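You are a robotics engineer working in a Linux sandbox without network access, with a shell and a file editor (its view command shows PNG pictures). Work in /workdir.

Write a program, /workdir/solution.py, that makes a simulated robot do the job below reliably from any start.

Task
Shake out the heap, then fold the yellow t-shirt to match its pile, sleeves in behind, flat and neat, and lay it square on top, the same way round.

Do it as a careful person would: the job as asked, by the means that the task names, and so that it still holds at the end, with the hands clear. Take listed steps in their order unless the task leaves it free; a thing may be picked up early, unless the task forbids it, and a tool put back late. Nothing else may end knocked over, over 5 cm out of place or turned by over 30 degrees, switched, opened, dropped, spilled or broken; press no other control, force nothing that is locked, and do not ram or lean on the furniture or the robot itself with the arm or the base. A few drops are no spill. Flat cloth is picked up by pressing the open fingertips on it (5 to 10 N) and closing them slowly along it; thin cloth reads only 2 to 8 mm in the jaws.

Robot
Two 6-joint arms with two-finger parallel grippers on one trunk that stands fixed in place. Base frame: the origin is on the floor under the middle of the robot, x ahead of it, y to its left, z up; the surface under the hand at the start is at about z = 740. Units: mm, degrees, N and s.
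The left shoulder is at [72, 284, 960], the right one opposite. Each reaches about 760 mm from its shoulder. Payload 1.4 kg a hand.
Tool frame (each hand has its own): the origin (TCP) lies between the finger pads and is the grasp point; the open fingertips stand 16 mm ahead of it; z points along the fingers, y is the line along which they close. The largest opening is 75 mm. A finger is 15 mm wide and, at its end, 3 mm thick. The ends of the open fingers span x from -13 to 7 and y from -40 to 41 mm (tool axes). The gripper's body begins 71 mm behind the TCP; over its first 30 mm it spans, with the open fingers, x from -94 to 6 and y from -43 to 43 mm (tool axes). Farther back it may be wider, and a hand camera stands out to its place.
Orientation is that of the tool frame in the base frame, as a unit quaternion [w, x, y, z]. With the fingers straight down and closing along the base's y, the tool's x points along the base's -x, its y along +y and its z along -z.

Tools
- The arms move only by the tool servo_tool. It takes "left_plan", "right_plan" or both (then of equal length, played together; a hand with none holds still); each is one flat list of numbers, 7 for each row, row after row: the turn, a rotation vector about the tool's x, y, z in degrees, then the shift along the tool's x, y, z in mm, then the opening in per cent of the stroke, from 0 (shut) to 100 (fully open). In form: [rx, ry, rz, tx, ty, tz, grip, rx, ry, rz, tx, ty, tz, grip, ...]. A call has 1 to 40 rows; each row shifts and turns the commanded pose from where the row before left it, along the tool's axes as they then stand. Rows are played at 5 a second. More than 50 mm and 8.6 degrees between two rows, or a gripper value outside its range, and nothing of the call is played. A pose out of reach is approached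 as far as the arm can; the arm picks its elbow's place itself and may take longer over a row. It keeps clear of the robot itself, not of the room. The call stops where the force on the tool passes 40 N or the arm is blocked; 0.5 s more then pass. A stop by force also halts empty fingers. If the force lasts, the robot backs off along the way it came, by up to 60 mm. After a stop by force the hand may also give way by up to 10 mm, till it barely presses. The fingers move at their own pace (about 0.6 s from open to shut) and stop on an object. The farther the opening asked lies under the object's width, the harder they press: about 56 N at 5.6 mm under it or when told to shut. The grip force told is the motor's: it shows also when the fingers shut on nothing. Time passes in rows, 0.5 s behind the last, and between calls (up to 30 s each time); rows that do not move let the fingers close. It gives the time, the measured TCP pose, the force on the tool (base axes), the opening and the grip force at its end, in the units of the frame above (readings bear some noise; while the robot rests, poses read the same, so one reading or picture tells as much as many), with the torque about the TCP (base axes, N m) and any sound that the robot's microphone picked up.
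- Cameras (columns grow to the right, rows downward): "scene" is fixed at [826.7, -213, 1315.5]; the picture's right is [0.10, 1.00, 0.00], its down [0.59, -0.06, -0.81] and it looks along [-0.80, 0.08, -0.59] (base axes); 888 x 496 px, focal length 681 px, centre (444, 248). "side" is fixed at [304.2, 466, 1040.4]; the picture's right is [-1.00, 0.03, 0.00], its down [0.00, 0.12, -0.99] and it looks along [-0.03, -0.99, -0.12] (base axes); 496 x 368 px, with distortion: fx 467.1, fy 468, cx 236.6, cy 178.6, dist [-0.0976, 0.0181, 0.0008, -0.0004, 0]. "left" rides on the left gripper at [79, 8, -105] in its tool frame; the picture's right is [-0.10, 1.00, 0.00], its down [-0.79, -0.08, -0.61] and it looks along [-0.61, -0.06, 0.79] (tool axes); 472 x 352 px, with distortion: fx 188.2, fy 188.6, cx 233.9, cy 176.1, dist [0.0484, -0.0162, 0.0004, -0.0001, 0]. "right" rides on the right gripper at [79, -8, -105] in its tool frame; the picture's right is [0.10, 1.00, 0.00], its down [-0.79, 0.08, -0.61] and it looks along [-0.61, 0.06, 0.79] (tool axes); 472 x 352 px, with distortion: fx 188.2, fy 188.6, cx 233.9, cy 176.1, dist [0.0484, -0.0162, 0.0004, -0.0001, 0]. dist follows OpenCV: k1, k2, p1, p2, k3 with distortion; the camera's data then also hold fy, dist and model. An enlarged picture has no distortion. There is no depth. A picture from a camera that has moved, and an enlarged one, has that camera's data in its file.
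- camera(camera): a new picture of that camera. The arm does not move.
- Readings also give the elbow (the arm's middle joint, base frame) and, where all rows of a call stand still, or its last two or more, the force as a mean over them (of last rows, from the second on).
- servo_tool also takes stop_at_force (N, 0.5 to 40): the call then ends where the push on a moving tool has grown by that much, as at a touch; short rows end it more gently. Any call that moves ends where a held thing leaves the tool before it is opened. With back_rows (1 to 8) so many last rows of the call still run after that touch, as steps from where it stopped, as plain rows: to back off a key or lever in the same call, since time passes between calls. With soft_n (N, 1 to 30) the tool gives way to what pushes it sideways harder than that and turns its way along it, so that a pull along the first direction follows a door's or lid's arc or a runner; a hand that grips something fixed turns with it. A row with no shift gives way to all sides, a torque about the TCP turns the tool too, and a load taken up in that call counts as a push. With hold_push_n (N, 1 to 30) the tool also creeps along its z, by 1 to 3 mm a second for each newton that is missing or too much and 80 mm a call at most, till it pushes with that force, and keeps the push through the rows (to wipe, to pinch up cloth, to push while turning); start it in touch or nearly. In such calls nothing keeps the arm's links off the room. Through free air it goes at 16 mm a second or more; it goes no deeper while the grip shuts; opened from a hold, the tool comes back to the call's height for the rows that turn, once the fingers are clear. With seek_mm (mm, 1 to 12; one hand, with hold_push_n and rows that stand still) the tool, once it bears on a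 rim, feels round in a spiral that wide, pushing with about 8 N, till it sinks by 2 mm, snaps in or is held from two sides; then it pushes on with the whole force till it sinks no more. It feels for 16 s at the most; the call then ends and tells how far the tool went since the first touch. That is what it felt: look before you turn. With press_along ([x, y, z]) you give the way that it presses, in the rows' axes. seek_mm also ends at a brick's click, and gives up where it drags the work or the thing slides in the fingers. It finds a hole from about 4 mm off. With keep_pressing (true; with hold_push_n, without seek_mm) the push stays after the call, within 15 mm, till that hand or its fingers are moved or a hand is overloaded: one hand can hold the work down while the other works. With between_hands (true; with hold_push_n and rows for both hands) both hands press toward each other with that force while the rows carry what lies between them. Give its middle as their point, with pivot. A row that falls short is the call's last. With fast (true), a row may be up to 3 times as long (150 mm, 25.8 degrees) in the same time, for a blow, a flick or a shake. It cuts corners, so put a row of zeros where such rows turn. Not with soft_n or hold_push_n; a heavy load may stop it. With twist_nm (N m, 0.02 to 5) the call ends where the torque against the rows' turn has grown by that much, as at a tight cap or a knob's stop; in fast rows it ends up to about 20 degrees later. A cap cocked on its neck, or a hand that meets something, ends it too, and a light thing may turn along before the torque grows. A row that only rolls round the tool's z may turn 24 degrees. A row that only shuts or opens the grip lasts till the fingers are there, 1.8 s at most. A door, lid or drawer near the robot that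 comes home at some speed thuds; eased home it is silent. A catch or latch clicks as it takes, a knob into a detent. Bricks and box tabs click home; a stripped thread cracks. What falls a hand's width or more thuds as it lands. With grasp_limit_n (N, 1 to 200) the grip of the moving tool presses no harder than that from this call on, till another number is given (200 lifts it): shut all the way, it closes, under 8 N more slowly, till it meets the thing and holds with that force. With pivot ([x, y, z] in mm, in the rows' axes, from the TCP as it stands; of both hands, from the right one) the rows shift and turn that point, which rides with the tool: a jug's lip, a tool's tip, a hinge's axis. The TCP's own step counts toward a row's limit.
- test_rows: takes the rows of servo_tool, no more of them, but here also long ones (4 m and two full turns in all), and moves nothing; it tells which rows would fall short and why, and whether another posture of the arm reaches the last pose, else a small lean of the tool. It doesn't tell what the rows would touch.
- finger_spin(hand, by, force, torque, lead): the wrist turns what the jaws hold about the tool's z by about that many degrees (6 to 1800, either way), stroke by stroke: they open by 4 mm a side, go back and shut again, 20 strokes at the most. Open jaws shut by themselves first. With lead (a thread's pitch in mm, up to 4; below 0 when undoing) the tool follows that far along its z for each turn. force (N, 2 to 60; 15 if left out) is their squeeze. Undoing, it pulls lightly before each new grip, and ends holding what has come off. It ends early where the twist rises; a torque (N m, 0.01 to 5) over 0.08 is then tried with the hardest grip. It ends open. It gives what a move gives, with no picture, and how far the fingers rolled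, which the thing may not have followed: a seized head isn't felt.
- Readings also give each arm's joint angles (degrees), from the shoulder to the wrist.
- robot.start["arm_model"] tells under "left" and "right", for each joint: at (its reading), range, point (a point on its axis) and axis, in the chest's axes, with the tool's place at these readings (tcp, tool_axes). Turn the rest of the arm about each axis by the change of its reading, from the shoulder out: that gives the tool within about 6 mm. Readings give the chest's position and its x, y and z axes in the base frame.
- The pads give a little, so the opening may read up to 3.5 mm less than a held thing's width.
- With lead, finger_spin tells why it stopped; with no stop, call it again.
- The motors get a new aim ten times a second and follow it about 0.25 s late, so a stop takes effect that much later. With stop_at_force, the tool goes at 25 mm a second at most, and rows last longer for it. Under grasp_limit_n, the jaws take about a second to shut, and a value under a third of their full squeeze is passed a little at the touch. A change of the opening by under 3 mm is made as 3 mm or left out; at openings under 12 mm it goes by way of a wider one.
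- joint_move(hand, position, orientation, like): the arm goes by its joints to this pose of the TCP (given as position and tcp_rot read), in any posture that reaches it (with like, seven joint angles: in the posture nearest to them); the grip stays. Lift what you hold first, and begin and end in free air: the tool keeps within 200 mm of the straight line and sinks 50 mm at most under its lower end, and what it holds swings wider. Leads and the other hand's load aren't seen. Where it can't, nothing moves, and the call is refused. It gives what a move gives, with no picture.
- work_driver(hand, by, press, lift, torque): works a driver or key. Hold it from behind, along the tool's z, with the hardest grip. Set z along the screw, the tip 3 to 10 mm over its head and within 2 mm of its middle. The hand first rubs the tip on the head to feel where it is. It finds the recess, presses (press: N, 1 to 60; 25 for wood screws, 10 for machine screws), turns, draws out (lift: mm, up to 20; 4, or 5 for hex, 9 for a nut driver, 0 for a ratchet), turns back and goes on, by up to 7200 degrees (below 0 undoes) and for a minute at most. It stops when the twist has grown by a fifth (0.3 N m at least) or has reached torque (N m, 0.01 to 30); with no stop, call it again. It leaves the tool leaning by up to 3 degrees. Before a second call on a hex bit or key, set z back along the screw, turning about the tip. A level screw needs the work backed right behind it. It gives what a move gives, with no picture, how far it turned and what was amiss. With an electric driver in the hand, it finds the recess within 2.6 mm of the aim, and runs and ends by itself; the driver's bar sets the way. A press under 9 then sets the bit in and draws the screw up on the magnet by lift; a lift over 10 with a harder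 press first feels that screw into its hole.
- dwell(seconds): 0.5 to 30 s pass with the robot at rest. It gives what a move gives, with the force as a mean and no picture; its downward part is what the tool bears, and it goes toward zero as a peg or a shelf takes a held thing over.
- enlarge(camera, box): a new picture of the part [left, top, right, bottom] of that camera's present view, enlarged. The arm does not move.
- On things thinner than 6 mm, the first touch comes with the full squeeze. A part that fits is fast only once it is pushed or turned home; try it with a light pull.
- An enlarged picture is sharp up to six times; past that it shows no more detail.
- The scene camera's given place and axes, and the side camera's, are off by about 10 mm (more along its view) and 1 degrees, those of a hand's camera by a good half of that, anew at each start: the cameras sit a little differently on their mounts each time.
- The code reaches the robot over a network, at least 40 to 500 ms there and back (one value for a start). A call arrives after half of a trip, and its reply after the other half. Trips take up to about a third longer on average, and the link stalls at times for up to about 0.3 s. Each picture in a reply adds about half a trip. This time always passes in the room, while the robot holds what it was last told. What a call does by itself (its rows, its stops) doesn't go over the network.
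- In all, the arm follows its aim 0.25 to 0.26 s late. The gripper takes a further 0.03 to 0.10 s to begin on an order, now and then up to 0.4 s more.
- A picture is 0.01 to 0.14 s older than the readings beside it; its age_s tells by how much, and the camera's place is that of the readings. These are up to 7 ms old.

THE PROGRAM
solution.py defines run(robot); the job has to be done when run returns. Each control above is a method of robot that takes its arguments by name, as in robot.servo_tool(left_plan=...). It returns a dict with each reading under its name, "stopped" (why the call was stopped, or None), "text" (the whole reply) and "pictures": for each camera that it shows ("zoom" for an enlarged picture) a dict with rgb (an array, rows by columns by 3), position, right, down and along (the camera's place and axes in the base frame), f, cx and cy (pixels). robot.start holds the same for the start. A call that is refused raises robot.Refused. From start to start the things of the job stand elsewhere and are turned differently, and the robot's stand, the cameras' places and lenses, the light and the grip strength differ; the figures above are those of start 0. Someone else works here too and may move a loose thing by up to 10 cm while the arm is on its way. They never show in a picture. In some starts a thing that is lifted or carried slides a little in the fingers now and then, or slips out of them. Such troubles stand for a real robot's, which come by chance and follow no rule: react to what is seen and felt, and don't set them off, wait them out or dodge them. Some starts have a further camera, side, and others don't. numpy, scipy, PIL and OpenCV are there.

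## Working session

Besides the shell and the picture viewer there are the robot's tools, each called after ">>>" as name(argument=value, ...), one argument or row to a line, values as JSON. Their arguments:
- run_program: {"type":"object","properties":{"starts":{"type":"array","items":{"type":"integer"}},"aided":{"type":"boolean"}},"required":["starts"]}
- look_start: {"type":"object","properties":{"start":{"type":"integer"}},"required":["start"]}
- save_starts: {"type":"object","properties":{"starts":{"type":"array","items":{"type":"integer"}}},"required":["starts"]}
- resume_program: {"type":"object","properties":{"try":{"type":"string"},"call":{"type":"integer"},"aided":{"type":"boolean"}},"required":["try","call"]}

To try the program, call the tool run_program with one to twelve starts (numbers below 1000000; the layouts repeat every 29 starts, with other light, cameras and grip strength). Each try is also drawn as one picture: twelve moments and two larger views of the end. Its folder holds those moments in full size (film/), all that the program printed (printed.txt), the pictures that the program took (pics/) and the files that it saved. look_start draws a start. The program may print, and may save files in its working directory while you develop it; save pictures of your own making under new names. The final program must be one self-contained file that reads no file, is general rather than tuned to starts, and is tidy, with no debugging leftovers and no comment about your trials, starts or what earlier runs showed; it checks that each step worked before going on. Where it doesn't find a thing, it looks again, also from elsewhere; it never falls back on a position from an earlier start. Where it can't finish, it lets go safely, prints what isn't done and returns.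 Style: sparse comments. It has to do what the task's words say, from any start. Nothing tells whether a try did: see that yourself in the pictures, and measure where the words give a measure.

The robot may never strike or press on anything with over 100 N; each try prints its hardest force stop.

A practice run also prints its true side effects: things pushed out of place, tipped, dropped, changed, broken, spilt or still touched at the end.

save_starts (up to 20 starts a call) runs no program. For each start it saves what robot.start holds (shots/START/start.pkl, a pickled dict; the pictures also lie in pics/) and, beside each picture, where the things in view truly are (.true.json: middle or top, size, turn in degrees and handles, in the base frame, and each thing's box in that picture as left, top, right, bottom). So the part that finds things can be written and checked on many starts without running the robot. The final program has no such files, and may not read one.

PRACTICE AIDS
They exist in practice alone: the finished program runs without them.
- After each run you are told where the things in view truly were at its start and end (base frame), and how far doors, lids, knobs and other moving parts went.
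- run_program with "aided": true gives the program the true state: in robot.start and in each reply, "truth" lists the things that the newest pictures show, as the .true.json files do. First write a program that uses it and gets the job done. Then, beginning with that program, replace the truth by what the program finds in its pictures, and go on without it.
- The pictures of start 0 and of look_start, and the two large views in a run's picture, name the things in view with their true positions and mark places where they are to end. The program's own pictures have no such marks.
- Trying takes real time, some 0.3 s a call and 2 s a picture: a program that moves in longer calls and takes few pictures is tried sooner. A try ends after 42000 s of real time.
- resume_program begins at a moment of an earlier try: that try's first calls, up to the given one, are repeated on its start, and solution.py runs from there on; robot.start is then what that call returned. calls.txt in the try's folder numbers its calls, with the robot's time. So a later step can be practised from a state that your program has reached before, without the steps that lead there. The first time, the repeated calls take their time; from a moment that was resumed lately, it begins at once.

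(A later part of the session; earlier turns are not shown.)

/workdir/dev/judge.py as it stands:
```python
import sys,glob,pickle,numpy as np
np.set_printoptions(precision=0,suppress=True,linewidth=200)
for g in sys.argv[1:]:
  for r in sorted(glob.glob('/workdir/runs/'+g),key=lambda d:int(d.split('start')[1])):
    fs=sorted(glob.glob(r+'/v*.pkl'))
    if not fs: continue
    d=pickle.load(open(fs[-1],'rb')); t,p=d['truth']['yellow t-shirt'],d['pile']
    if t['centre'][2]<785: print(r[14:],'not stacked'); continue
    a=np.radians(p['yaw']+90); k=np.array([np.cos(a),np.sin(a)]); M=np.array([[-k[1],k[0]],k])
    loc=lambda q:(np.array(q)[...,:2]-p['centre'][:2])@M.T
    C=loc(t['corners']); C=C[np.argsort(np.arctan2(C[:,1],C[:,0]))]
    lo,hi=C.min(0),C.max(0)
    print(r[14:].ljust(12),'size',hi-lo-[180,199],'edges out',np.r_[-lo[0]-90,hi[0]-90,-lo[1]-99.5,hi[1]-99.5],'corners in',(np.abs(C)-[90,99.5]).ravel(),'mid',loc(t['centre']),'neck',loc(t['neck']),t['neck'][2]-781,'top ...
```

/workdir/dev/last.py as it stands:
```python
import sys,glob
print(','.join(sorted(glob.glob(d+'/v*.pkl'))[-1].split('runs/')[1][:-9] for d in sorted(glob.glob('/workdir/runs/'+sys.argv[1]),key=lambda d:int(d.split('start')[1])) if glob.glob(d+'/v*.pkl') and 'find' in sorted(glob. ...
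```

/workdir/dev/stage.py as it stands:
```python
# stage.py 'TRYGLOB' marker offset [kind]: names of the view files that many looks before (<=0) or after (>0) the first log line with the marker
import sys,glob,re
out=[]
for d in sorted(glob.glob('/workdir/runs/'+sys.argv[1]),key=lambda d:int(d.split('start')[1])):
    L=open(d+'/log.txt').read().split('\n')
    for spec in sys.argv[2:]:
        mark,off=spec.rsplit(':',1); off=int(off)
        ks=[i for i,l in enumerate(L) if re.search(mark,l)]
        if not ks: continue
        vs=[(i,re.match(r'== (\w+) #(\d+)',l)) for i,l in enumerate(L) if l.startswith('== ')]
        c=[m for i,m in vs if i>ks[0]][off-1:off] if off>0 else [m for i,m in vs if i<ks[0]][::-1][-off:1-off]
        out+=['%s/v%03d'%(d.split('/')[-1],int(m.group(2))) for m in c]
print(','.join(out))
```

>>> run_program(
  starts=[30,33,34,36,40,41,43,46,47,49,55,57],
  aided=true,
)

```text
start 30: the program ran to its end; ended at 542 s after 311 calls; force stops 0; side effects: none; picture: runs/076_start30/film.png
truly, at the start (base frame, mm): yellow t-shirt middle [434.0, -209.0, 773.0], its own corners (two of the hem, then the upper outer ends) [[509.0, -264.0, 750.0], [469.0, -190.0, 741.0], [424.0, -107.0, 745.0], [402.0, -300.0, 741.0]], the middle of its top edge [346.0, -178.0, 745.0], 21% lying open; steel pot middle [233.0, -431.0, 768.0], turned 135.0 degrees; brass sieve middle [171.0, -472.0, 764.0], turned 135.0 degrees; splash ring middle [133.0, -532.0, 747.0], turned 135.0 degrees; wooden caddy middle [286.0, -640.0, 756.0], turned -135.0 degrees
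truly, at the end (base frame, mm): yellow t-shirt middle [771.0, -94.0, 793.0], its own corners (two of the hem, then the upper outer ends) [[816.0, -57.0, 788.0], [795.0, -97.0, 791.0], [801.0, -79.0, 791.0], [795.0, -169.0, 786.0]], the middle of its top edge [853.0, -156.0, 776.0], 32% lying open; steel pot middle [233.0, -431.0, 768.0], turned 135.0 degrees; brass sieve middle [171.0, -472.0, 764.0], turned 135.0 degrees; splash ring middle [133.0, -532.0, 747.0], turned 135.0 degrees; wooden caddy middle [286.0, -640.0, 756.0], turned -135.0 degrees; door middle [511.0, 581.0, 999.0], turned to 0.0 degrees (shut 0.0, open 100.0); washer lid middle [54.0, -554.0, 750.0], turned 135.0 degrees
truly, parts that move: door turns from 0 (shut) to 100 (open) degrees: 0 at the start, 0 to 0 on the way, 0 at the end; door lever turns from 0 (shut) to 40 (open) degrees: -0 at the start, -0 to -0 on the way, -0 at the end

start 33: the program ran to its end; ended at 552 s after 321 calls; force stops 0; side effects: none; picture: runs/076_start33/film.png
truly, at the start (base frame, mm): yellow t-shirt middle [398.0, -245.0, 773.0], its own corners (two of the hem, then the upper outer ends) [[473.0, -299.0, 750.0], [434.0, -225.0, 741.0], [389.0, -142.0, 745.0], [367.0, -335.0, 741.0]], the middle of its top edge [311.0, -214.0, 745.0], 21% lying open; steel pot middle [198.0, -467.0, 768.0], turned 135.0 degrees; brass sieve middle [136.0, -508.0, 764.0], turned 135.0 degrees; wooden caddy middle [251.0, -675.0, 756.0], turned -135.0 degrees
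truly, at the end (base frame, mm): yellow t-shirt middle [753.0, -66.0, 794.0], its own corners (two of the hem, then the upper outer ends) [[838.0, -39.0, 789.0], [812.0, -105.0, 787.0], [772.0, -37.0, 797.0], [753.0, -106.0, 790.0]], the middle of its top edge [834.0, -87.0, 789.0], 29% lying open; steel pot middle [198.0, -467.0, 768.0], turned 135.0 degrees; door middle [475.0, 546.0, 999.0], turned to 0.0 degrees (shut 0.0, open 100.0); brass sieve middle [136.0, -508.0, 764.0], turned 135.0 degrees; splash ring middle [98.0, -567.0, 747.0], turned 135.0 degrees; wooden caddy middle [251.0, -675.0, 756.0], turned -135.0 degrees; washer lid middle [19.0, -589.0, 750.0], turned 135.0 degrees
truly, parts that move: door turns from 0 (shut) to 100 (open) degrees: 0 at the start, 0 to 0 on the way, 0 at the end; door lever turns from 0 (shut) to 40 (open) degrees: -0 at the start, -0 to -0 on the way, -0 at the end

start 34: the program ran to its end; ended at 477 s after 298 calls; force stops 0; side effects: none; picture: runs/076_start34/film.png
truly, at the start (base frame, mm): yellow t-shirt middle [434.0, -351.0, 773.0], its own corners (two of the hem, then the upper outer ends) [[509.0, -405.0, 750.0], [469.0, -331.0, 741.0], [424.0, -248.0, 745.0], [402.0, -441.0, 741.0]], the middle of its top edge [346.0, -320.0, 745.0], 21% lying open; steel pot middle [233.0, -573.0, 768.0], turned 135.0 degrees; brass sieve middle [171.0, -614.0, 764.0], turned 135.0 degrees; splash ring middle [133.0, -673.0, 747.0], turned 135.0 degrees
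truly, at the end (base frame, mm): yellow t-shirt middle [733.0, -103.0, 793.0], its own corners (two of the hem, then the upper outer ends) [[800.0, -135.0, 795.0], [787.0, -164.0, 793.0], [747.0, -49.0, 802.0], [689.0, -155.0, 790.0]], the middle of its top edge [814.0, -150.0, 793.0], 28% lying open; door middle [511.0, 440.0, 999.0], turned to 0.0 degrees (shut 0.0, open 100.0); steel pot middle [233.0, -573.0, 768.0], turned 135.0 degrees; brass sieve middle [171.0, -614.0, 764.0], turned 135.0 degrees; splash ring middle [133.0, -673.0, 747.0], turned 135.0 degrees; door lever middle [715.0, 236.0, 1021.0], turned to -0.0 degrees (shut 0.0, open 40.0); washer lid middle [54.0, -695.0, 750.0], turned 135.0 degrees
truly, parts that move: door turns from 0 (shut) to 100 (open) degrees: 0 at the start, 0 to 0 on the way, 0 at the end; door lever turns from 0 (shut) to 40 (open) degrees: -0 at the start, -0 to -0 on the way, -0 at the end

start 36: the program ran to its end; ended at 764 s after 549 calls; force stops 0; side effects: none; picture: runs/076_start36/film.png
truly, at the start (base frame, mm): yellow t-shirt middle [401.0, -243.0, 773.0], its own corners (two of the hem, then the upper outer ends) [[326.0, -189.0, 750.0], [365.0, -263.0, 741.0], [410.0, -346.0, 745.0], [432.0, -153.0, 741.0]], the middle of its top edge [488.0, -274.0, 745.0], 21% lying open; door middle [475.0, 546.0, 999.0], turned to 0.0 degrees (shut 0.0, open 100.0); steel pot middle [198.0, -467.0, 768.0], turned 135.0 degrees; door lever middle [679.0, 342.0, 1021.0], turned to -0.0 degrees (shut 0.0, open 40.0); brass sieve middle [136.0, -508.0, 764.0], turned 135.0 degrees; splash ring middle [98.0, -567.0, 747.0], turned 135.0 degrees
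truly, at the end (base frame, mm): yellow t-shirt middle [784.0, -102.0, 794.0], its own corners (two of the hem, then the upper outer ends) [[843.0, -153.0, 786.0], [782.0, -153.0, 786.0], [805.0, -113.0, 797.0], [756.0, -119.0, 786.0]], the middle of its top edge [816.0, -192.0, 792.0], 30% lying open; steel pot middle [198.0, -467.0, 768.0], turned 135.0 degrees; door middle [475.0, 546.0, 999.0], turned to 0.0 degrees (shut 0.0, open 100.0); brass sieve middle [136.0, -508.0, 764.0], turned 135.0 degrees; splash ring middle [98.0, -567.0, 747.0], turned 135.0 degrees; door lever middle [679.0, 342.0, 1021.0], turned to -0.0 degrees (shut 0.0, open 40.0); wooden caddy middle [251.0, -675.0, 756.0], turned -135.0 degrees; washer lid middle [19.0, -589.0, 750.0], turned 135.0 degrees
truly, parts that move: door turns from 0 (shut) to 100 (open) degrees: 0 at the start, 0 to 0 on the way, 0 at the end; door lever turns from 0 (shut) to 40 (open) degrees: -0 at the start, -0 to -0 on the way, -0 at the end

start 40: the program ran to its end; ended at 510 s after 333 calls; force stops 0; side effects: none; picture: runs/076_start40/film.png
truly, at the start (base frame, mm): yellow t-shirt middle [401.0, -243.0, 773.0], its own corners (two of the hem, then the upper outer ends) [[326.0, -189.0, 750.0], [365.0, -263.0, 741.0], [410.0, -346.0, 745.0], [432.0, -153.0, 741.0]], the middle of its top edge [488.0, -274.0, 745.0], 21% lying open; steel pot middle [198.0, -467.0, 768.0], turned 135.0 degrees; brass sieve middle [136.0, -508.0, 764.0], turned 135.0 degrees; door middle [475.0, 546.0, 999.0], turned to 0.0 degrees (shut 0.0, open 100.0); splash ring middle [98.0, -567.0, 747.0], turned 135.0 degrees; wooden caddy middle [251.0, -675.0, 756.0], turned -135.0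 degrees; door lever middle [679.0, 342.0, 1021.0], turned to -0.0 degrees (shut 0.0, open 40.0); washer lid middle [19.0, -589.0, 750.0], turned 135.0 degrees
truly, at the end (base frame, mm): yellow t-shirt middle [742.0, -43.0, 795.0], its own corners (two of the hem, then the upper outer ends) [[883.0, -10.0, 783.0], [773.0, -117.0, 786.0], [773.0, -28.0, 800.0], [688.0, -9.0, 800.0]], the middle of its top edge [821.0, -86.0, 793.0], 28% lying open; steel pot middle [198.0, -467.0, 768.0], turned 135.0 degrees; door middle [475.0, 546.0, 999.0], turned to 0.0 degrees (shut 0.0, open 100.0); brass sieve middle [136.0, -508.0, 764.0], turned 135.0 degrees; splash ring middle [98.0, -567.0, 747.0], turned 135.0 degrees; wooden caddy middle [251.0, -675.0, 756.0], turned -135.0 degrees; door lever middle [679.0, 342.0, 1021.0], turned to -0.0 degrees (shut 0.0, open 40.0); washer lid middle [19.0, -589.0, 750.0], turned 135.0 degrees
truly, parts that move: door turns from 0 (shut) to 100 (open) degrees: 0 at the start, 0 to 0 on the way, 0 at the end; door lever turns from 0 (shut) to 40 (open) degrees: -0 at the start, -0 to -0 on the way, -0 at the end

start 41: the program ran to its end; ended at 444 s after 311 calls; force stops 0; side effects: none; picture: runs/076_start41/film.png
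truly, at the start (base frame, mm): yellow t-shirt middle [398.0, -245.0, 773.0], its own corners (two of the hem, then the upper outer ends) [[473.0, -299.0, 750.0], [434.0, -225.0, 741.0], [389.0, -142.0, 745.0], [367.0, -335.0, 741.0]], the middle of its top edge [311.0, -214.0, 745.0], 21% lying open; steel pot middle [198.0, -467.0, 768.0], turned 135.0 degrees; brass sieve middle [136.0, -508.0, 764.0], turned 135.0 degrees; splash ring middle [98.0, -567.0, 747.0], turned 135.0 degrees; wooden caddy middle [251.0, -675.0, 756.0], turned -135.0 degrees; washer lid middle [19.0, -589.0, 750.0], turned 135.0 degrees
truly, at the end (base frame, mm): yellow t-shirt middle [682.0, -40.0, 795.0], its own corners (two of the hem, then the upper outer ends) [[743.0, -73.0, 788.0], [705.0, -100.0, 789.0], [686.0, -43.0, 793.0], [686.0, -24.0, 786.0]], the middle of its top edge [732.0, -118.0, 787.0], 29% lying open; steel pot middle [198.0, -467.0, 768.0], turned 135.0 degrees; door middle [475.0, 546.0, 999.0], turned to 0.0 degrees (shut 0.0, open 100.0); brass sieve middle [136.0, -508.0, 764.0], turned 135.0 degrees; splash ring middle [98.0, -567.0, 747.0], turned 135.0 degrees; door lever middle [679.0, 342.0, 1021.0], turned to -0.0 degrees (shut 0.0, open 40.0); wooden caddy middle [251.0, -675.0, 756.0], turned -135.0 degrees; washer lid middle [19.0, -589.0, 750.0], turned 135.0 degrees
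truly, parts that move: door turns from 0 (shut) to 100 (open) degrees: 0 at the start, 0 to 0 on the way, 0 at the end; door lever turns from 0 (shut) to 40 (open) degrees: -0 at the start, -0 to -0 on the way, -0 at the end

start 43: the program ran to its end; ended at 440 s after 293 calls; force stops 0; side effects: none; picture: runs/076_start43/film.png
truly, at the start (base frame, mm): yellow t-shirt middle [401.0, -243.0, 773.0], its own corners (two of the hem, then the upper outer ends) [[326.0, -189.0, 750.0], [365.0, -263.0, 741.0], [410.0, -346.0, 745.0], [432.0, -153.0, 741.0]], the middle of its top edge [488.0, -274.0, 745.0], 21% lying open; steel pot middle [198.0, -467.0, 768.0], turned 135.0 degrees; brass sieve middle [136.0, -508.0, 764.0], turned 135.0 degrees; splash ring middle [98.0, -567.0, 747.0], turned 135.0 degrees; wooden caddy middle [251.0, -675.0, 756.0], turned -135.0 degrees; washer lid middle [19.0, -589.0, 750.0], turned 135.0 degrees
truly, at the end (base frame, mm): yellow t-shirt middle [730.0, -64.0, 795.0], its own corners (two of the hem, then the upper outer ends) [[787.0, -88.0, 788.0], [765.0, -126.0, 789.0], [742.0, -107.0, 810.0], [727.0, -32.0, 785.0]], the middle of its top edge [791.0, -141.0, 790.0], 29% lying open; steel pot middle [198.0, -467.0, 768.0], turned 135.0 degrees; door middle [475.0, 546.0, 999.0], turned to 0.0 degrees (shut 0.0, open 100.0); brass sieve middle [136.0, -508.0, 764.0], turned 135.0 degrees; splash ring middle [98.0, -567.0, 747.0], turned 135.0 degrees; wooden caddy middle [251.0, -675.0, 756.0], turned -135.0 degrees; washer lid middle [19.0, -589.0, 750.0], turned 135.0 degrees
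truly, parts that move: door turns from 0 (shut) to 100 (open) degrees: 0 at the start, 0 to 0 on the way, 0 at the end; door lever turns from 0 (shut) to 40 (open) degrees: -0 at the start, -0 to -0 on the way, -0 at the end

start 46: the program ran to its end; ended at 396 s after 292 calls; force stops 0; side effects: none; picture: runs/076_start46/film.png
truly, at the start (base frame, mm): yellow t-shirt middle [398.0, -245.0, 773.0], its own corners (two of the hem, then the upper outer ends) [[473.0, -299.0, 750.0], [434.0, -225.0, 741.0], [389.0, -142.0, 745.0], [367.0, -335.0, 741.0]], the middle of its top edge [311.0, -214.0, 745.0], 21% lying open; steel pot middle [198.0, -467.0, 768.0], turned 135.0 degrees; wooden caddy middle [251.0, -675.0, 756.0], turned -135.0 degrees
truly, at the end (base frame, mm): yellow t-shirt middle [706.0, -54.0, 793.0], its own corners (two of the hem, then the upper outer ends) [[774.0, -126.0, 789.0], [689.0, -127.0, 790.0], [750.0, -43.0, 801.0], [701.0, -50.0, 787.0]], the middle of its top edge [752.0, -126.0, 787.0], 30% lying open; steel pot middle [198.0, -467.0, 768.0], turned 135.0 degrees; door middle [475.0, 546.0, 999.0], turned to 0.0 degrees (shut 0.0, open 100.0); brass sieve middle [136.0, -508.0, 764.0], turned 135.0 degrees; splash ring middle [98.0, -567.0, 747.0], turned 135.0 degrees; door lever middle [679.0, 342.0, 1021.0], turned to -0.0 degrees (shut 0.0, open 40.0); wooden caddy middle [251.0, -675.0, 756.0], turned -135.0 degrees; washer lid middle [19.0, -589.0, 750.0], turned 135.0 degrees
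truly, parts that move: door turns from 0 (shut) to 100 (open) degrees: 0 at the start, 0 to 0 on the way, 0 at the end; door lever turns from 0 (shut) to 40 (open) degrees: -0 at the start, -0 to -0 on the way, -0 at the end

start 47: the program ran to its end; ended at 470 s after 321 calls; force stops 0; side effects: none; picture: runs/076_start47/film.png
truly, at the start (base frame, mm): yellow t-shirt middle [401.0, -243.0, 773.0], its own corners (two of the hem, then the upper outer ends) [[326.0, -189.0, 750.0], [365.0, -263.0, 741.0], [410.0, -346.0, 745.0], [432.0, -153.0, 741.0]], the middle of its top edge [488.0, -274.0, 745.0], 21% lying open; steel pot middle [198.0, -467.0, 768.0], turned 135.0 degrees; brass sieve middle [136.0, -508.0, 764.0], turned 135.0 degrees; splash ring middle [98.0, -567.0, 747.0], turned 135.0 degrees; washer lid middle [19.0, -589.0, 750.0], turned 135.0 degrees; wooden caddy middle [251.0, -675.0, 756.0], turned -135.0 degrees
truly, at the end (base frame, mm): yellow t-shirt middle [679.0, -51.0, 793.0], its own corners (two of the hem, then the upper outer ends) [[727.0, -106.0, 789.0], [707.0, -129.0, 796.0], [710.0, -22.0, 797.0], [673.0, -81.0, 786.0]], the middle of its top edge [726.0, -126.0, 796.0], 29% lying open; steel pot middle [198.0, -467.0, 768.0], turned 135.0 degrees; door middle [475.0, 546.0, 999.0], turned to 0.0 degrees (shut 0.0, open 100.0); brass sieve middle [136.0, -508.0, 764.0], turned 135.0 degrees; splash ring middle [98.0, -567.0, 747.0], turned 135.0 degrees; door lever middle [679.0, 342.0, 1021.0], turned to -0.0 degrees (shut 0.0, open 40.0); wooden caddy middle [251.0, -675.0, 756.0], turned -135.0 degrees; washer lid middle [19.0, -589.0, 750.0], turned 135.0 degrees
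truly, parts that move: door turns from 0 (shut) to 100 (open) degrees: 0 at the start, 0 to 0 on the way, 0 at the end; door lever turns from 0 (shut) to 40 (open) degrees: -0 at the start, -0 to -0 on the way, -0 at the end

start 49: the program ran to its end; ended at 353 s after 271 calls; force stops 0; side effects: none; picture: runs/076_start49/film.png
truly, at the start (base frame, mm): yellow t-shirt middle [398.0, -245.0, 773.0], its own corners (two of the hem, then the upper outer ends) [[473.0, -299.0, 750.0], [434.0, -225.0, 741.0], [389.0, -142.0, 745.0], [367.0, -335.0, 741.0]], the middle of its top edge [311.0, -214.0, 745.0], 21% lying open; steel pot middle [198.0, -467.0, 768.0], turned 135.0 degrees; wooden caddy middle [251.0, -675.0, 756.0], turned -135.0 degrees; washer lid middle [19.0, -589.0, 750.0], turned 135.0 degrees
truly, at the end (base frame, mm): yellow t-shirt middle [373.0, -284.0, 756.0], its own corners (two of the hem, then the upper outer ends) [[396.0, -369.0, 750.0], [343.0, -356.0, 749.0], [338.0, -316.0, 765.0], [373.0, -246.0, 745.0]], the middle of its top edge [346.0, -349.0, 751.0], 27% lying open; steel pot middle [198.0, -467.0, 768.0], turned 135.0 degrees; door middle [475.0, 546.0, 999.0], turned to 0.0 degrees (shut 0.0, open 100.0); brass sieve middle [136.0, -508.0, 764.0], turned 135.0 degrees; splash ring middle [98.0, -567.0, 747.0], turned 135.0 degrees; door lever middle [679.0, 342.0, 1021.0], turned to -0.0 degrees (shut 0.0, open 40.0); wooden caddy middle [251.0, -675.0, 756.0], turned -135.0 degrees
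truly, parts that move: door turns from 0 (shut) to 100 (open) degrees: 0 at the start, 0 to 0 on the way, 0 at the end; door lever turns from 0 (shut) to 40 (open) degrees: -0 at the start, -0 to -0 on the way, -0 at the end

start 55: the program ran to its end; ended at 451 s after 325 calls; force stops 0; side effects: none; picture: runs/076_start55/film.png
truly, at the start (base frame, mm): yellow t-shirt middle [436.0, -279.0, 773.0], its own corners (two of the hem, then the upper outer ends) [[361.0, -224.0, 750.0], [400.0, -298.0, 741.0], [445.0, -381.0, 745.0], [468.0, -188.0, 741.0]], the middle of its top edge [524.0, -309.0, 745.0], 21% lying open; steel pot middle [233.0, -502.0, 768.0], turned 135.0 degrees; door middle [511.0, 511.0, 999.0], turned to 0.0 degrees (shut 0.0, open 100.0); brass sieve middle [171.0, -543.0, 764.0], turned 135.0 degrees; splash ring middle [133.0, -602.0, 747.0], turned 135.0 degrees; door lever middle [715.0, 306.0, 1021.0], turned to -0.0 degrees (shut 0.0, open 40.0); washer lid middle [54.0, -624.0, 750.0], turned 135.0 degrees; wooden caddy middle [286.0, -711.0, 756.0], turned -135.0 degrees
truly, at the end (base frame, mm): yellow t-shirt middle [771.0, -110.0, 793.0], its own corners (two of the hem, then the upper outer ends) [[841.0, -158.0, 787.0], [808.0, -189.0, 789.0], [800.0, -72.0, 802.0], [709.0, -90.0, 786.0]], the middle of its top edge [858.0, -153.0, 793.0], 30% lying open; steel pot middle [233.0, -502.0, 768.0], turned 135.0 degrees; door middle [511.0, 511.0, 999.0], turned to 0.0 degrees (shut 0.0, open 100.0); brass sieve middle [171.0, -543.0, 764.0], turned 135.0 degrees; splash ring middle [133.0, -602.0, 747.0], turned 135.0 degrees; door lever middle [715.0, 306.0, 1021.0], turned to -0.0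 degrees (shut 0.0, open 40.0); wooden caddy middle [286.0, -711.0, 756.0], turned -135.0 degrees; washer lid middle [54.0, -624.0, 750.0], turned 135.0 degrees
truly, parts that move: door turns from 0 (shut) to 100 (open) degrees: 0 at the start, 0 to 0 on the way, 0 at the end; door lever turns from 0 (shut) to 40 (open) degrees: -0 at the start, -0 to -0 on the way, -0 at the end

start 57: the program ran to its end; ended at 412 s after 291 calls; force stops 0; side effects: none; picture: runs/076_start57/film.png
truly, at the start (base frame, mm): yellow t-shirt middle [434.0, -209.0, 773.0], its own corners (two of the hem, then the upper outer ends) [[509.0, -264.0, 750.0], [469.0, -190.0, 741.0], [424.0, -107.0, 745.0], [402.0, -300.0, 741.0]], the middle of its top edge [346.0, -178.0, 745.0], 21% lying open; steel pot middle [233.0, -431.0, 768.0], turned 135.0 degrees; brass sieve middle [171.0, -472.0, 764.0], turned 135.0 degrees; splash ring middle [133.0, -532.0, 747.0], turned 135.0 degrees; wooden caddy middle [286.0, -640.0, 756.0], turned -135.0 degrees; washer lid middle [54.0, -554.0, 750.0], turned 135.0 degrees
truly, at the end (base frame, mm): yellow t-shirt middle [708.0, -6.0, 794.0], its own corners (two of the hem, then the upper outer ends) [[778.0, 13.0, 790.0], [746.0, -50.0, 796.0], [743.0, 10.0, 804.0], [712.0, -26.0, 785.0]], the middle of its top edge [769.0, -89.0, 784.0], 29% lying open; steel pot middle [233.0, -431.0, 768.0], turned 135.0 degrees; brass sieve middle [171.0, -472.0, 764.0], turned 135.0 degrees; splash ring middle [133.0, -532.0, 747.0], turned 135.0 degrees; door middle [511.0, 581.0, 999.0], turned to 0.0 degrees (shut 0.0, open 100.0); wooden caddy middle [286.0, -640.0, 756.0], turned -135.0 degrees; washer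 lid middle [54.0, -554.0, 750.0], turned 135.0 degrees; door lever middle [715.0, 377.0, 1021.0], turned to -0.0 degrees (shut 0.0, open 40.0)
truly, parts that move: door turns from 0 (shut) to 100 (open) degrees: 0 at the start, 0 to 0 on the way, 0 at the end; door lever turns from 0 (shut) to 40 (open) degrees: -0 at the start, -0 to -0 on the way, -0 at the end
```

```bash
cd /workdir/dev; python3 judge.py '076_*'; for d in ../runs/076_*; do echo "## $d"; grep -E "FAILED|GAVE|END|!!|CLOSE| half " $d/log.txt | cut -c1-190; done
```

```text
076_start30  size [-8.  4.] edges out [  2. -10. -21.  26.] corners in [  2. -25. -10. -21. -24.  26.  -4.   1.] mid [3. 8.] neck [ -3. 110.] -5.0 top 35.0 0.32
076_start33  size [ 5. -1.] edges out [-6. 11. -2.  1.] corners in [ -6.  -6. -12.  -2.  11. -16. -38.   1.] mid [  5. -15.] neck [ 1. 68.] 8.0 top 34.0 0.29
076_start34  size [-15.  -7.] edges out [ -3. -12. -17.  11.] corners in [ -3. -23. -12. -17. -25.  11. -25.   5.] mid [ -2. -12.] neck [ 1. 82.] 12.0 top 36.0 0.28
076_start36  size [-4. -4.] edges out [-15.  11.  -9.   5.] corners in [-15. -12.  -4.  -9.  11.  -4. -60.   5.] mid [ 9. -8.] neck [ 2. 87.] 11.0 top 38.0 0.3
076_start40  size [ 25. -26.] edges out [ 18.   7.  -5. -21.] corners in [  8.  -5. -35. -20.   7. -28.  18. -21.] mid [-20. -13.] neck [-1. 75.] 12.0 top 44.0 0.28
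076_start41  size [  3. -14.] edges out [ 6. -3. -7. -7.] corners in [ -7.  -7.  -3. -15. -11.  -7.   6. -37.] mid [  0. -11.] neck [-16.  81.] 6.0 top 36.0 0.29
076_start43  size [-12.  -9.] edges out [ -3. -10.  -5.  -4.] corners in [ -3. -10. -10.  -5. -23.  -5. -26.  -4.] mid [ -5. -15.] neck [-30.  80.] 9.0 top 41.0 0.29
076_start46  size [ 6. 12.] edges out [ 15.  -8. -12.  23.] corners in [ -3. -12.  -8. -27. -39.  23.  15. -14.] mid [-7.  1.] neck [-8. 87.] 6.0 top 39.0 0.3
076_start47  size [-13.   0.] edges out [ -7.  -6. -12.  12.] corners in [ -9. -12.  -6. -15. -41.  12.  -7.  -2.] mid [ -2. -10.] neck [-19.  77.] 15.0 top 36.0 0.29
076_start49 not stacked
076_start55  size [-12.  -9.] edges out [ -1. -10. -13.   4.] corners in [ -3. -18. -10. -13. -28.   4.  -1.  -4.] mid [ -1. -12.] neck [18. 83.] 12.0 top 35.0 0.3
076_start57  size [  3. -15.] edges out [ 9. -6. -9. -5.] corners in [ -6.  -9.  -6. -19. -25.  -5.   9. -36.] mid [ 4. -9.] neck [-25.  89.] 3.0 top 39.0 0.29
## ../runs/076_start30
    half 378.16 [400. 552.] [398. 552.] [43. -7.] (23, 418) (20, 522)
   !! call 293 servo_tool stopped: stopped in row 10 (right hand): the force on the tool changed by as much as was asked; the commanded pose now lies on the row's line, as far along as the t
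END 541.8 home [482. 609.] pile [474. 605.] 4.844001770019531 [162. 193.] [188. 211.]
## ../runs/076_start33
   !! call 189 right hand out of reach, approached as far as the arm can: row 1 (row 1: the arm would meet the other arm; short by 58.0 mm and 0.0 degrees)
    FAILED a pose was out of reach
    half 377.6 [401. 551.] [396. 550.] [65. -9.] (29, 427) (27, 520)
END 552.2 home [468. 584.] pile [472. 578.] 5.599334716796875 [163. 194.] [178. 183.]
## ../runs/076_start34
    half 382.83 [494. 637.] [483. 637.] [ 82. -15.] (29, 520) (31, 621)
END 477.0 home [458. 589.] pile [449. 586.] 10.304847717285156 [164. 194.] [170. 198.]
## ../runs/076_start36
   !! call 103 left hand out of reach, approached as far as the arm can: row 3 (row 3: the arm would meet the robot's body; short by 4.0 mm and 0.0 degrees)
   !! call 105 left hand out of reach, approached as far as the arm can: row 1 (row 1: the arm would meet the robot's body; short by 10.0 mm and 1.0 degrees)
   !! call 107 left hand out of reach, approached as far as the arm can: row 1 (row 1: the arm would meet the robot's body; short by 44.0 mm and 6.0 degrees)
    FAILED a pose was out of reach
   !! call 109 left hand out of reach, approached as far as the arm can: row 1 (row 1: the arm would meet the robot's body; short by 43.0 mm and 0.0 degrees)
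   !! call 164 left hand out of reach, approached as far as the arm can: row 3 (row 3: the arm would meet the robot's body; short by 15.0 mm and 1.0 degrees)
   !! call 166 left hand out of reach, approached as far as the arm can: row 1 (row 1: the arm would meet the robot's body; short by 22.0 mm and 5.0 degrees)
    FAILED a pose was out of reach
   !! call 345 left hand out of reach, approached as far as the arm can: row 2 (row 2: the arm would meet the robot's body; short by 3.0 mm and 0.0 degrees)
   !! call 347 left hand out of reach, approached as far as the arm can: row 1 (row 1: the arm would meet the robot's body; short by 19.0 mm and 3.0 degrees)
   !! call 349 left hand out of reach, approached as far as the arm can: row 1 (row 1: the arm would meet the robot's body; short by 30.0 mm and 7.0 degrees)
    FAILED a pose was out of reach
    half 383.57 [393. 550.] [399. 550.] [75. -9.] (36, 414) (26, 525)
END 764.0 home [477. 627.] pile [479. 631.] 8.52792549133298 [160. 186.] [187. 185.]
## ../runs/076_start40
    half 374.6 [384. 536.] [373. 527.] [72. -9.] (30, 402) (22, 512)
    FAILED the cloth is not where it was seen
    FAILED the cloth is not where it was seen
END 509.7 home [503. 550.] pile [512. 560.] 8.259441375732422 [168. 197.] [186. 196.]
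## ../runs/076_start41
   !! call 182 right hand out of reach, approached as far as the arm can: row 1 (row 1: the arm would meet the other arm; short by 42.0 mm and 0.0 degrees)
    FAILED a pose was out of reach
    half 380.89 [375. 541.] [370. 541.] [70. -6.] (27, 395) (32, 516)
   !! call 289 servo_tool stopped: stopped in row 7 (right hand): the force on the tool changed by as much as was asked; the commanded pose now lies on the row's line, as far along as the to
END 443.9 home [448. 488.] pile [457. 504.] -8.249351501464844 [162. 193.] [187. 181.]
## ../runs/076_start43
    half 383.31 [388. 550.] [387. 544.] [ 78. -12.] (24, 412) (31, 524)
END 439.8 home [483. 534.] pile [481. 548.] -1.1288337707519531 [164. 194.] [184. 191.]
## ../runs/076_start46
    half 379.7 [384. 548.] [380. 553.] [ 78. -10.] (28, 407) (34, 523)
   !! call 270 servo_tool stopped: stopped in row 11 (right hand): the force on the tool changed by as much as was asked; the commanded pose now lies on the row's line, as far along as the t
END 396.0 home [468. 537.] pile [466. 543.] 9.706647872924805 [159. 185.] [186. 187.]
## ../runs/076_start47
    half 377.77 [381. 542.] [382. 545.] [80. -9.] (25, 400) (30, 521)
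   !! call 299 servo_tool stopped: stopped in row 12 (right hand): the force on the tool changed by as much as was asked; the commanded pose now lies on the row's line, as far along as the t
END 469.8 home [442. 505.] pile [446. 524.] 2.745716094970703 [164. 192.] [188. 188.]
## ../runs/076_start49
    half 379.05 [395. 544.] [397. 541.] [ 78. -12.] (32, 418) (30, 515)
GAVE UP the folded shirts are not to be seen
END 352.8 home [448. 503.] pile [434. 515.] -1.9749336242675781 [163. 193.] [162. 191.]
## ../runs/076_start55
    half 382.0 [442. 597.] [436. 601.] [ 85. -14.] (31, 467) (31, 585)
END 450.6 home [467. 610.] pile [470. 614.] -8.97262954711914 [163. 193.] [185. 191.]
## ../runs/076_start57
    half 382.2 [386. 543.] [387. 541.] [41. -4.] (34, 401) (26, 509)
END 411.9 home [487. 501.] pile [495. 505.] 3.6076507568359375 [159. 193.] [184. 193.]
```

```bash
cd /workdir/dev; ONE=1 python3 tp.py $(python3 last.py '076_*') 4 55 150 0.8 | tail -1
```

```text
(no output)
```

View /workdir/v/a.jpg

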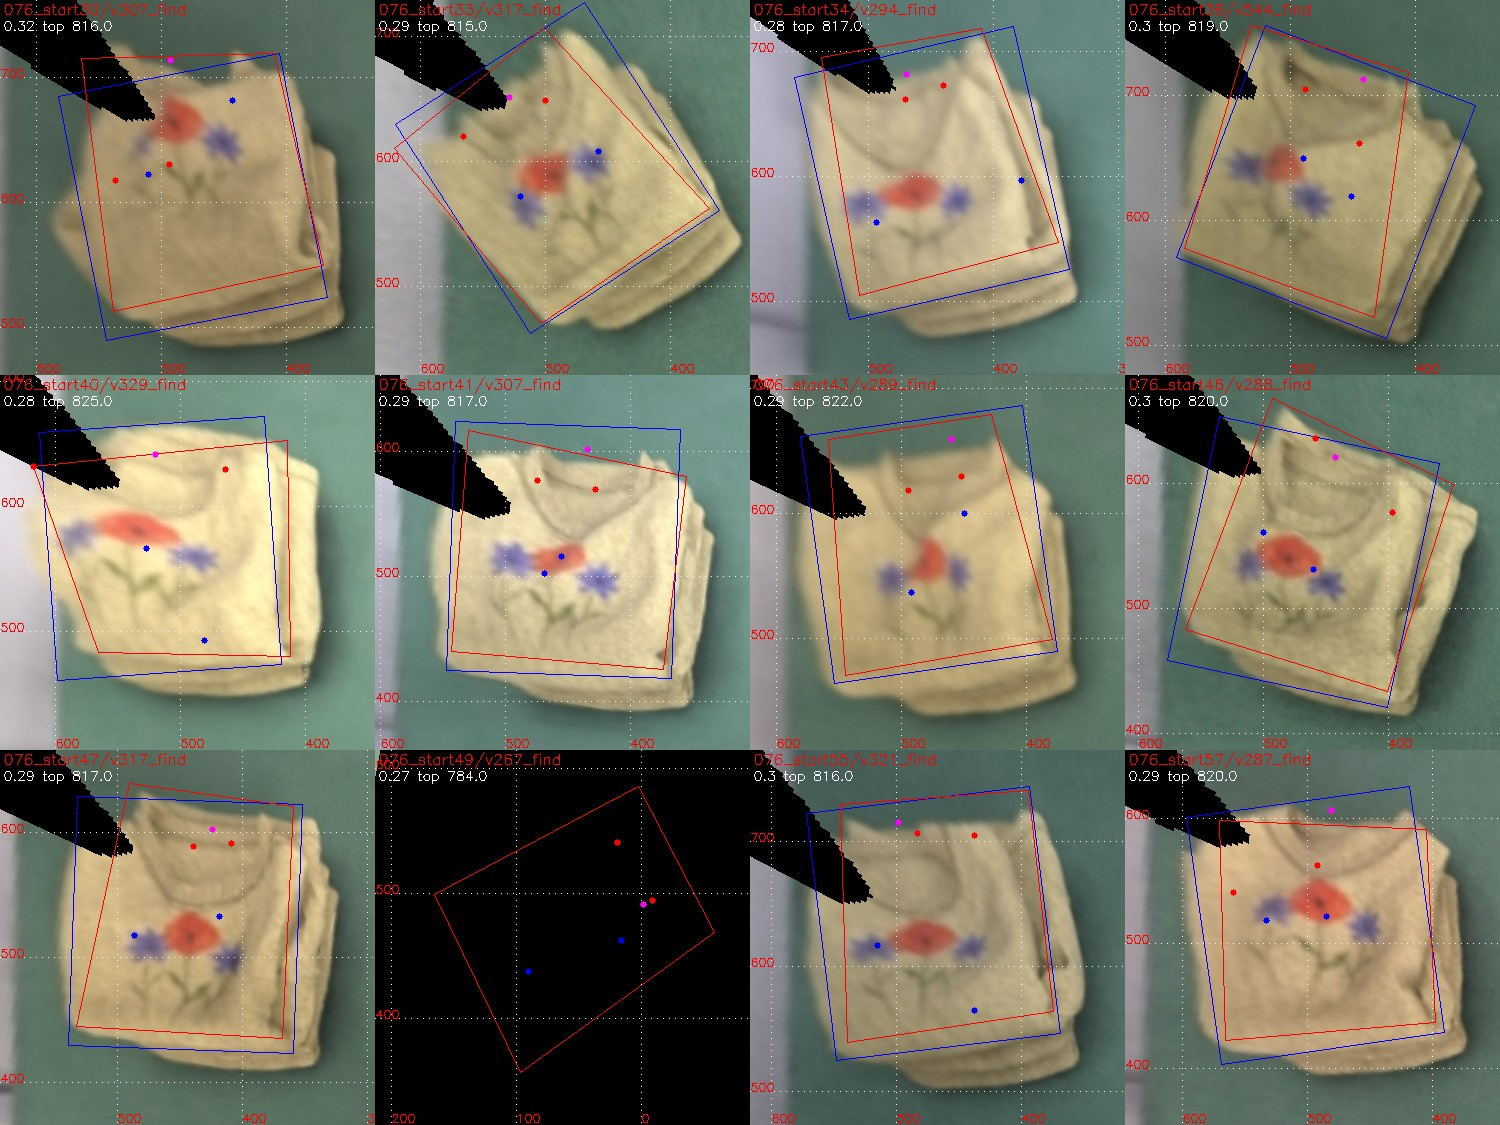

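```bash
cd /workdir/runs; tail -42 076_start49/log.txt | cut -c1-170
```

```text
halved   #184 t=228.6 l uv [ 11. 420. 764.] err [5. 1. 4.] F [ 1. -1.  0.] open 1.6 st [48. -0. -0.]
halved   #184 t=228.6 r uv [ 30. 519. 765.] err [-1.  3.  5.] F [-0. -1.  1.] open 2.0 st [ 8. 40. 65.]
== shirt #193 t=238 real 1113 top 784.0 open 0.27
== find #197 t=241 real 1115 top 784.0 open 0.27 (445, 511, 85) (450, 504, 88)
    box [ 51. 469.] theta 153 [170. 192.] fill 0.95
== find #201 t=245 real 1118 top 784.0 open 0.27 (445, 511, 85) (450, 504, 88)
    box [448. 505.] theta 90 [163. 193.] fill 0.95
on pile  #203 t=249.2 r uv [417. 492. 777.] err [16.  6. 37.] F [1. 1. 2.] open 0.0 st [58.  0. 90.]
drawn    #205 t=252.5 r uv [279. 448. 774.] err [19. 10. 34.] F [1. 0. 2.] open 0.0 st [58.  0. 90.]
== find #210 t=258 real 1135 top 784.0 open 0.27 (313, 468, 85) (318, 462, 87)
    box [311. 462.] theta 84 [161. 190.] fill 0.94
    push [  1  54 135] [411. 539.] 154.54
behind   #212 t=261.9 r uv [187. 414. 748.] err [-2.  2.  2.] F [-1. -1.  0.] open 0.0 st [ 32.  12. -90.]
pushed   #213 t=272.8 r uv [431. 428. 748.] err [-0. -1.  4.] F [ 0. -1.  1.] open 0.0 st [ 50.  -8. -90.]
== find #218 t=278 real 1155 top 784.0 open 0.27 (423, 532, 151) (431, 529, 151)
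    box [424. 528.] theta 151 [162. 180.] fill 0.97
on pile  #220 t=282.4 r uv [393. 514. 777.] err [14.  7. 33.] F [0. 0. 2.] open 0.0 st [58.  0. 90.]
drawn    #222 t=286.0 r uv [233. 443. 774.] err [16. 12. 30.] F [1. 1. 3.] open 0.0 st [58.  0. 90.]
== find #227 t=291 real 1190 top 784.0 open 0.27 (269, 461, 149) (277, 457, 150)
    box [270. 457.] theta 148 [164. 181.] fill 0.96
== find #231 t=295 real 1193 top 784.0 open 0.27 (269, 461, 149) (277, 457, 150)
    box [170. 464.] theta 177 [206. 409.] fill 0.76
== find #235 t=298 real 1195 top 784.0 open 0.27 (269, 461, 149) (277, 457, 150)
    box [280. 460.] theta 148 [176. 193.] fill 0.95
== find #239 t=302 real 1198 top 784.0 open 0.27 (269, 461, 149) (277, 457, 150)
    box [277. 461.] theta 148 [175. 193.] fill 0.95
== find #243 t=305 real 1200 top 784.0 open 0.27 (269, 461, 149) (277, 457, 150)
    box [170. 463.] theta 177 [203. 408.] fill 0.77
GAVE UP the folded shirts are not to be seen
== find #251 t=314 real 1206 top 784.0 open 0.27 (269, 461, 149) (277, 457, 150)
    box [271. 457.] theta 147 [164. 182.] fill 0.96
    push [  1 -45  90] [346. 502.] 108.17
behind   #253 t=318.4 r uv [175. 381. 751.] err [-2.  2.  4.] F [-0. -0.  0.] open 0.0 st [ 32. -15. -90.]
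pushed   #254 t=325.2 r uv [248. 507. 746.] err [-4. -0.  3.] F [-1.  1. -0.] open 0.0 st [ 36.   6. -90.]
== find #259 t=331 real 1233 top 784.0 open 0.27 (338, 505, 109) (341, 496, 109)
    box [337. 502.] theta 108 [162. 184.] fill 0.97
    push [  1 -18 105] [441. 513.] 90.17
behind   #261 t=335.0 r uv [221. 476. 751.] err [-3.  1.  5.] F [-1. -0.  2.] open 0.0 st [35.  5. 90.]
pushed   #262 t=341.1 r uv [350. 524. 745.] err [-4.  2.  4.] F [-2. -1.  1.] open 0.0 st [46.  7. 90.]
== find #267 t=346 real 1256 top 784.0 open 0.27 (436, 523, 92) (438, 517, 92)
    box [434. 515.] theta 92 [162. 191.] fill 0.95
END 352.8 home [448. 503.] pile [434. 515.] -1.9749336242675781 [163. 193.] [162. 191.]
```

```bash
cd /workdir/dev; python3 tp.py $(python3 stage.py '076_start*' '^halved:2') 4 28 125 0.65 | tail -1; cd ../runs; grep -B14 -A6 "call 189" 076_start33/log.txt | cut -c1-150;  grep -B10 -A6 "call 182" 076_start41/log.txt | cut -c1-150; sed -n 186,193p 076_start33/calls.txt | cut -c1-200
```

```text
pinched  #173 t=271.3 r uv [207. 667. 764.] err [ 0. -1.  6.] F [-2. -2.  0.] open 1.8 st [ 19.  24. -50.]
    held at 198.88 110.86
folded   #174 t=274.5 r uv [203. 415. 756.] err [ 1. -0.  3.] F [-1.  1.  0.] open 1.8 st [ 21. -35. -30.]
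== shirt #182 t=284 real 1139 top 782.0 open 0.49
    side 1.0 0 0 -9632.74 [59. 64. 71. 82.] [305. 461.] [-100.    5.]
    box [104. 455.] theta 352 [168. 381.] fill 0.96
    aim left [ 2. -0.] 0.96 [-5. -0.  6.]
    aim right [2. 2.] 0.95 [ 1. -4.  7.]
pressed  #186 t=292.0 l uv [269. 394. 746.] err [-4. 20. 25.] F [-1. -1.  8.] open 26.2 st [24.  3. -6.]
pressed  #186 t=292.0 r uv [293. 493. 749.] err [ 8.  3. 22.] F [1. 3. 5.] open 35.0 st [ 5. 24. 91.]
closed   #187 t=293.8 l uv [264. 396. 747.] err [ 2. 21. 28.] F [ 1. -1.  6.] open 2.4 st [24.  3. -6.]
closed   #187 t=293.8 r uv [287. 488. 746.] err [15.  5. 23.] F [1. 2. 6.] open 0.0 st [ 5. 24. 91.]
pinched  #188 t=294.9 l uv [264. 391. 763.] err [1. 4. 8.] F [ 0. -3. -1.] open 2.4 st [24.  3. -6.]
pinched  #188 t=294.9 r uv [275. 483. 755.] err [-4. -3. -4.] F [-1. -0. -2.] open 0.0 st [ 5. 24. 91.]
   !! call 189 right hand out of reach, approached as far as the arm can: row 1 (row 1: the arm would meet the other arm; short by 58.0 mm and 0.0 deg
    FAILED a pose was out of reach
== shirt #201 t=312 real 1232 top 781.0 open 0.49
    aim left [4. 2.] 0.97 [-1.  2.  7.]
    aim right [2. 2.] 0.96 [ 4. -4.  3.]
pressed  #205 t=320.2 l uv [283. 402. 747.] err [-1. 22. 25.] F [-1.  0.  8.] open 26.2 st [ 27.   6. -11.]
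pressed  #205 t=320.2 r uv [304. 494. 747.] err [ 9.  3. 22.] F [-0.  2.  6.] open 35.0 st [  6.  21. 100.]
    side 1.0 0 0 -9646.28 [73. 75. 81. 89.] [302. 447.] [-100.    3.]
    box [102. 442.] theta 355 [181. 384.] fill 0.96
    aim left [ 6. -8.] 0.97 [-2. -2.  5.]
    aim right [ 6. -2.] 0.96 [-1. -3.  6.]
pressed  #179 t=238.0 l uv [267. 389. 745.] err [-2. 19. 23.] F [-0.  0.  7.] open 26.0 st [24.  1. -3.]
pressed  #179 t=238.0 r uv [283. 505. 749.] err [ 5.  3. 23.] F [-1.  1.  6.] open 35.9 st [ 3. 20. 86.]
closed   #180 t=239.5 l uv [262. 391. 745.] err [ 4. 22. 26.] F [ 0. -1.  5.] open 3.4 st [24.  1. -3.]
closed   #180 t=239.5 r uv [275. 497. 745.] err [11.  2. 22.] F [0. 1. 8.] open 0.0 st [ 3. 20. 86.]
pinched  #181 t=240.8 l uv [259. 378. 755.] err [ 1. -3. -0.] F [-1. -1. -0.] open 1.8 st [24.  1. -3.]
pinched  #181 t=240.8 r uv [264. 494. 752.] err [-6. -4. -6.] F [-0. -1.  0.] open 0.0 st [ 3. 20. 86.]
   !! call 182 right hand out of reach, approached as far as the arm can: row 1 (row 1: the arm would meet the other arm; short by 42.0 mm and 0.0 deg
    FAILED a pose was out of reach
== shirt #194 t=255 real 1118 top 777.0 open 0.54
    aim left [ 4. -2.] 0.96 [-0.  1.  2.]
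    aim right [ 8. -0.] 0.97 [ 3. -1.  7.]
pressed  #198 t=261.9 l uv [280. 385. 745.] err [ 1. 15. 21.] F [ 0. -1.  1.] open 26.0 st [40.  2. -2.]
pressed  #198 t=261.9 r uv [294. 505. 746.] err [ 8.  3. 22.] F [-1.  1.  8.] open 33.0 st [ 4.  4. 87.]
186 292.0 s servo_tool
187 293.8 s servo_tool
188 294.9 s servo_tool
189 296.0 s servo_tool
190 297.1 s joint_move
191 298.6 s servo_tool
192 300.3 s servo_tool
193 302.4 s servo_tool
```

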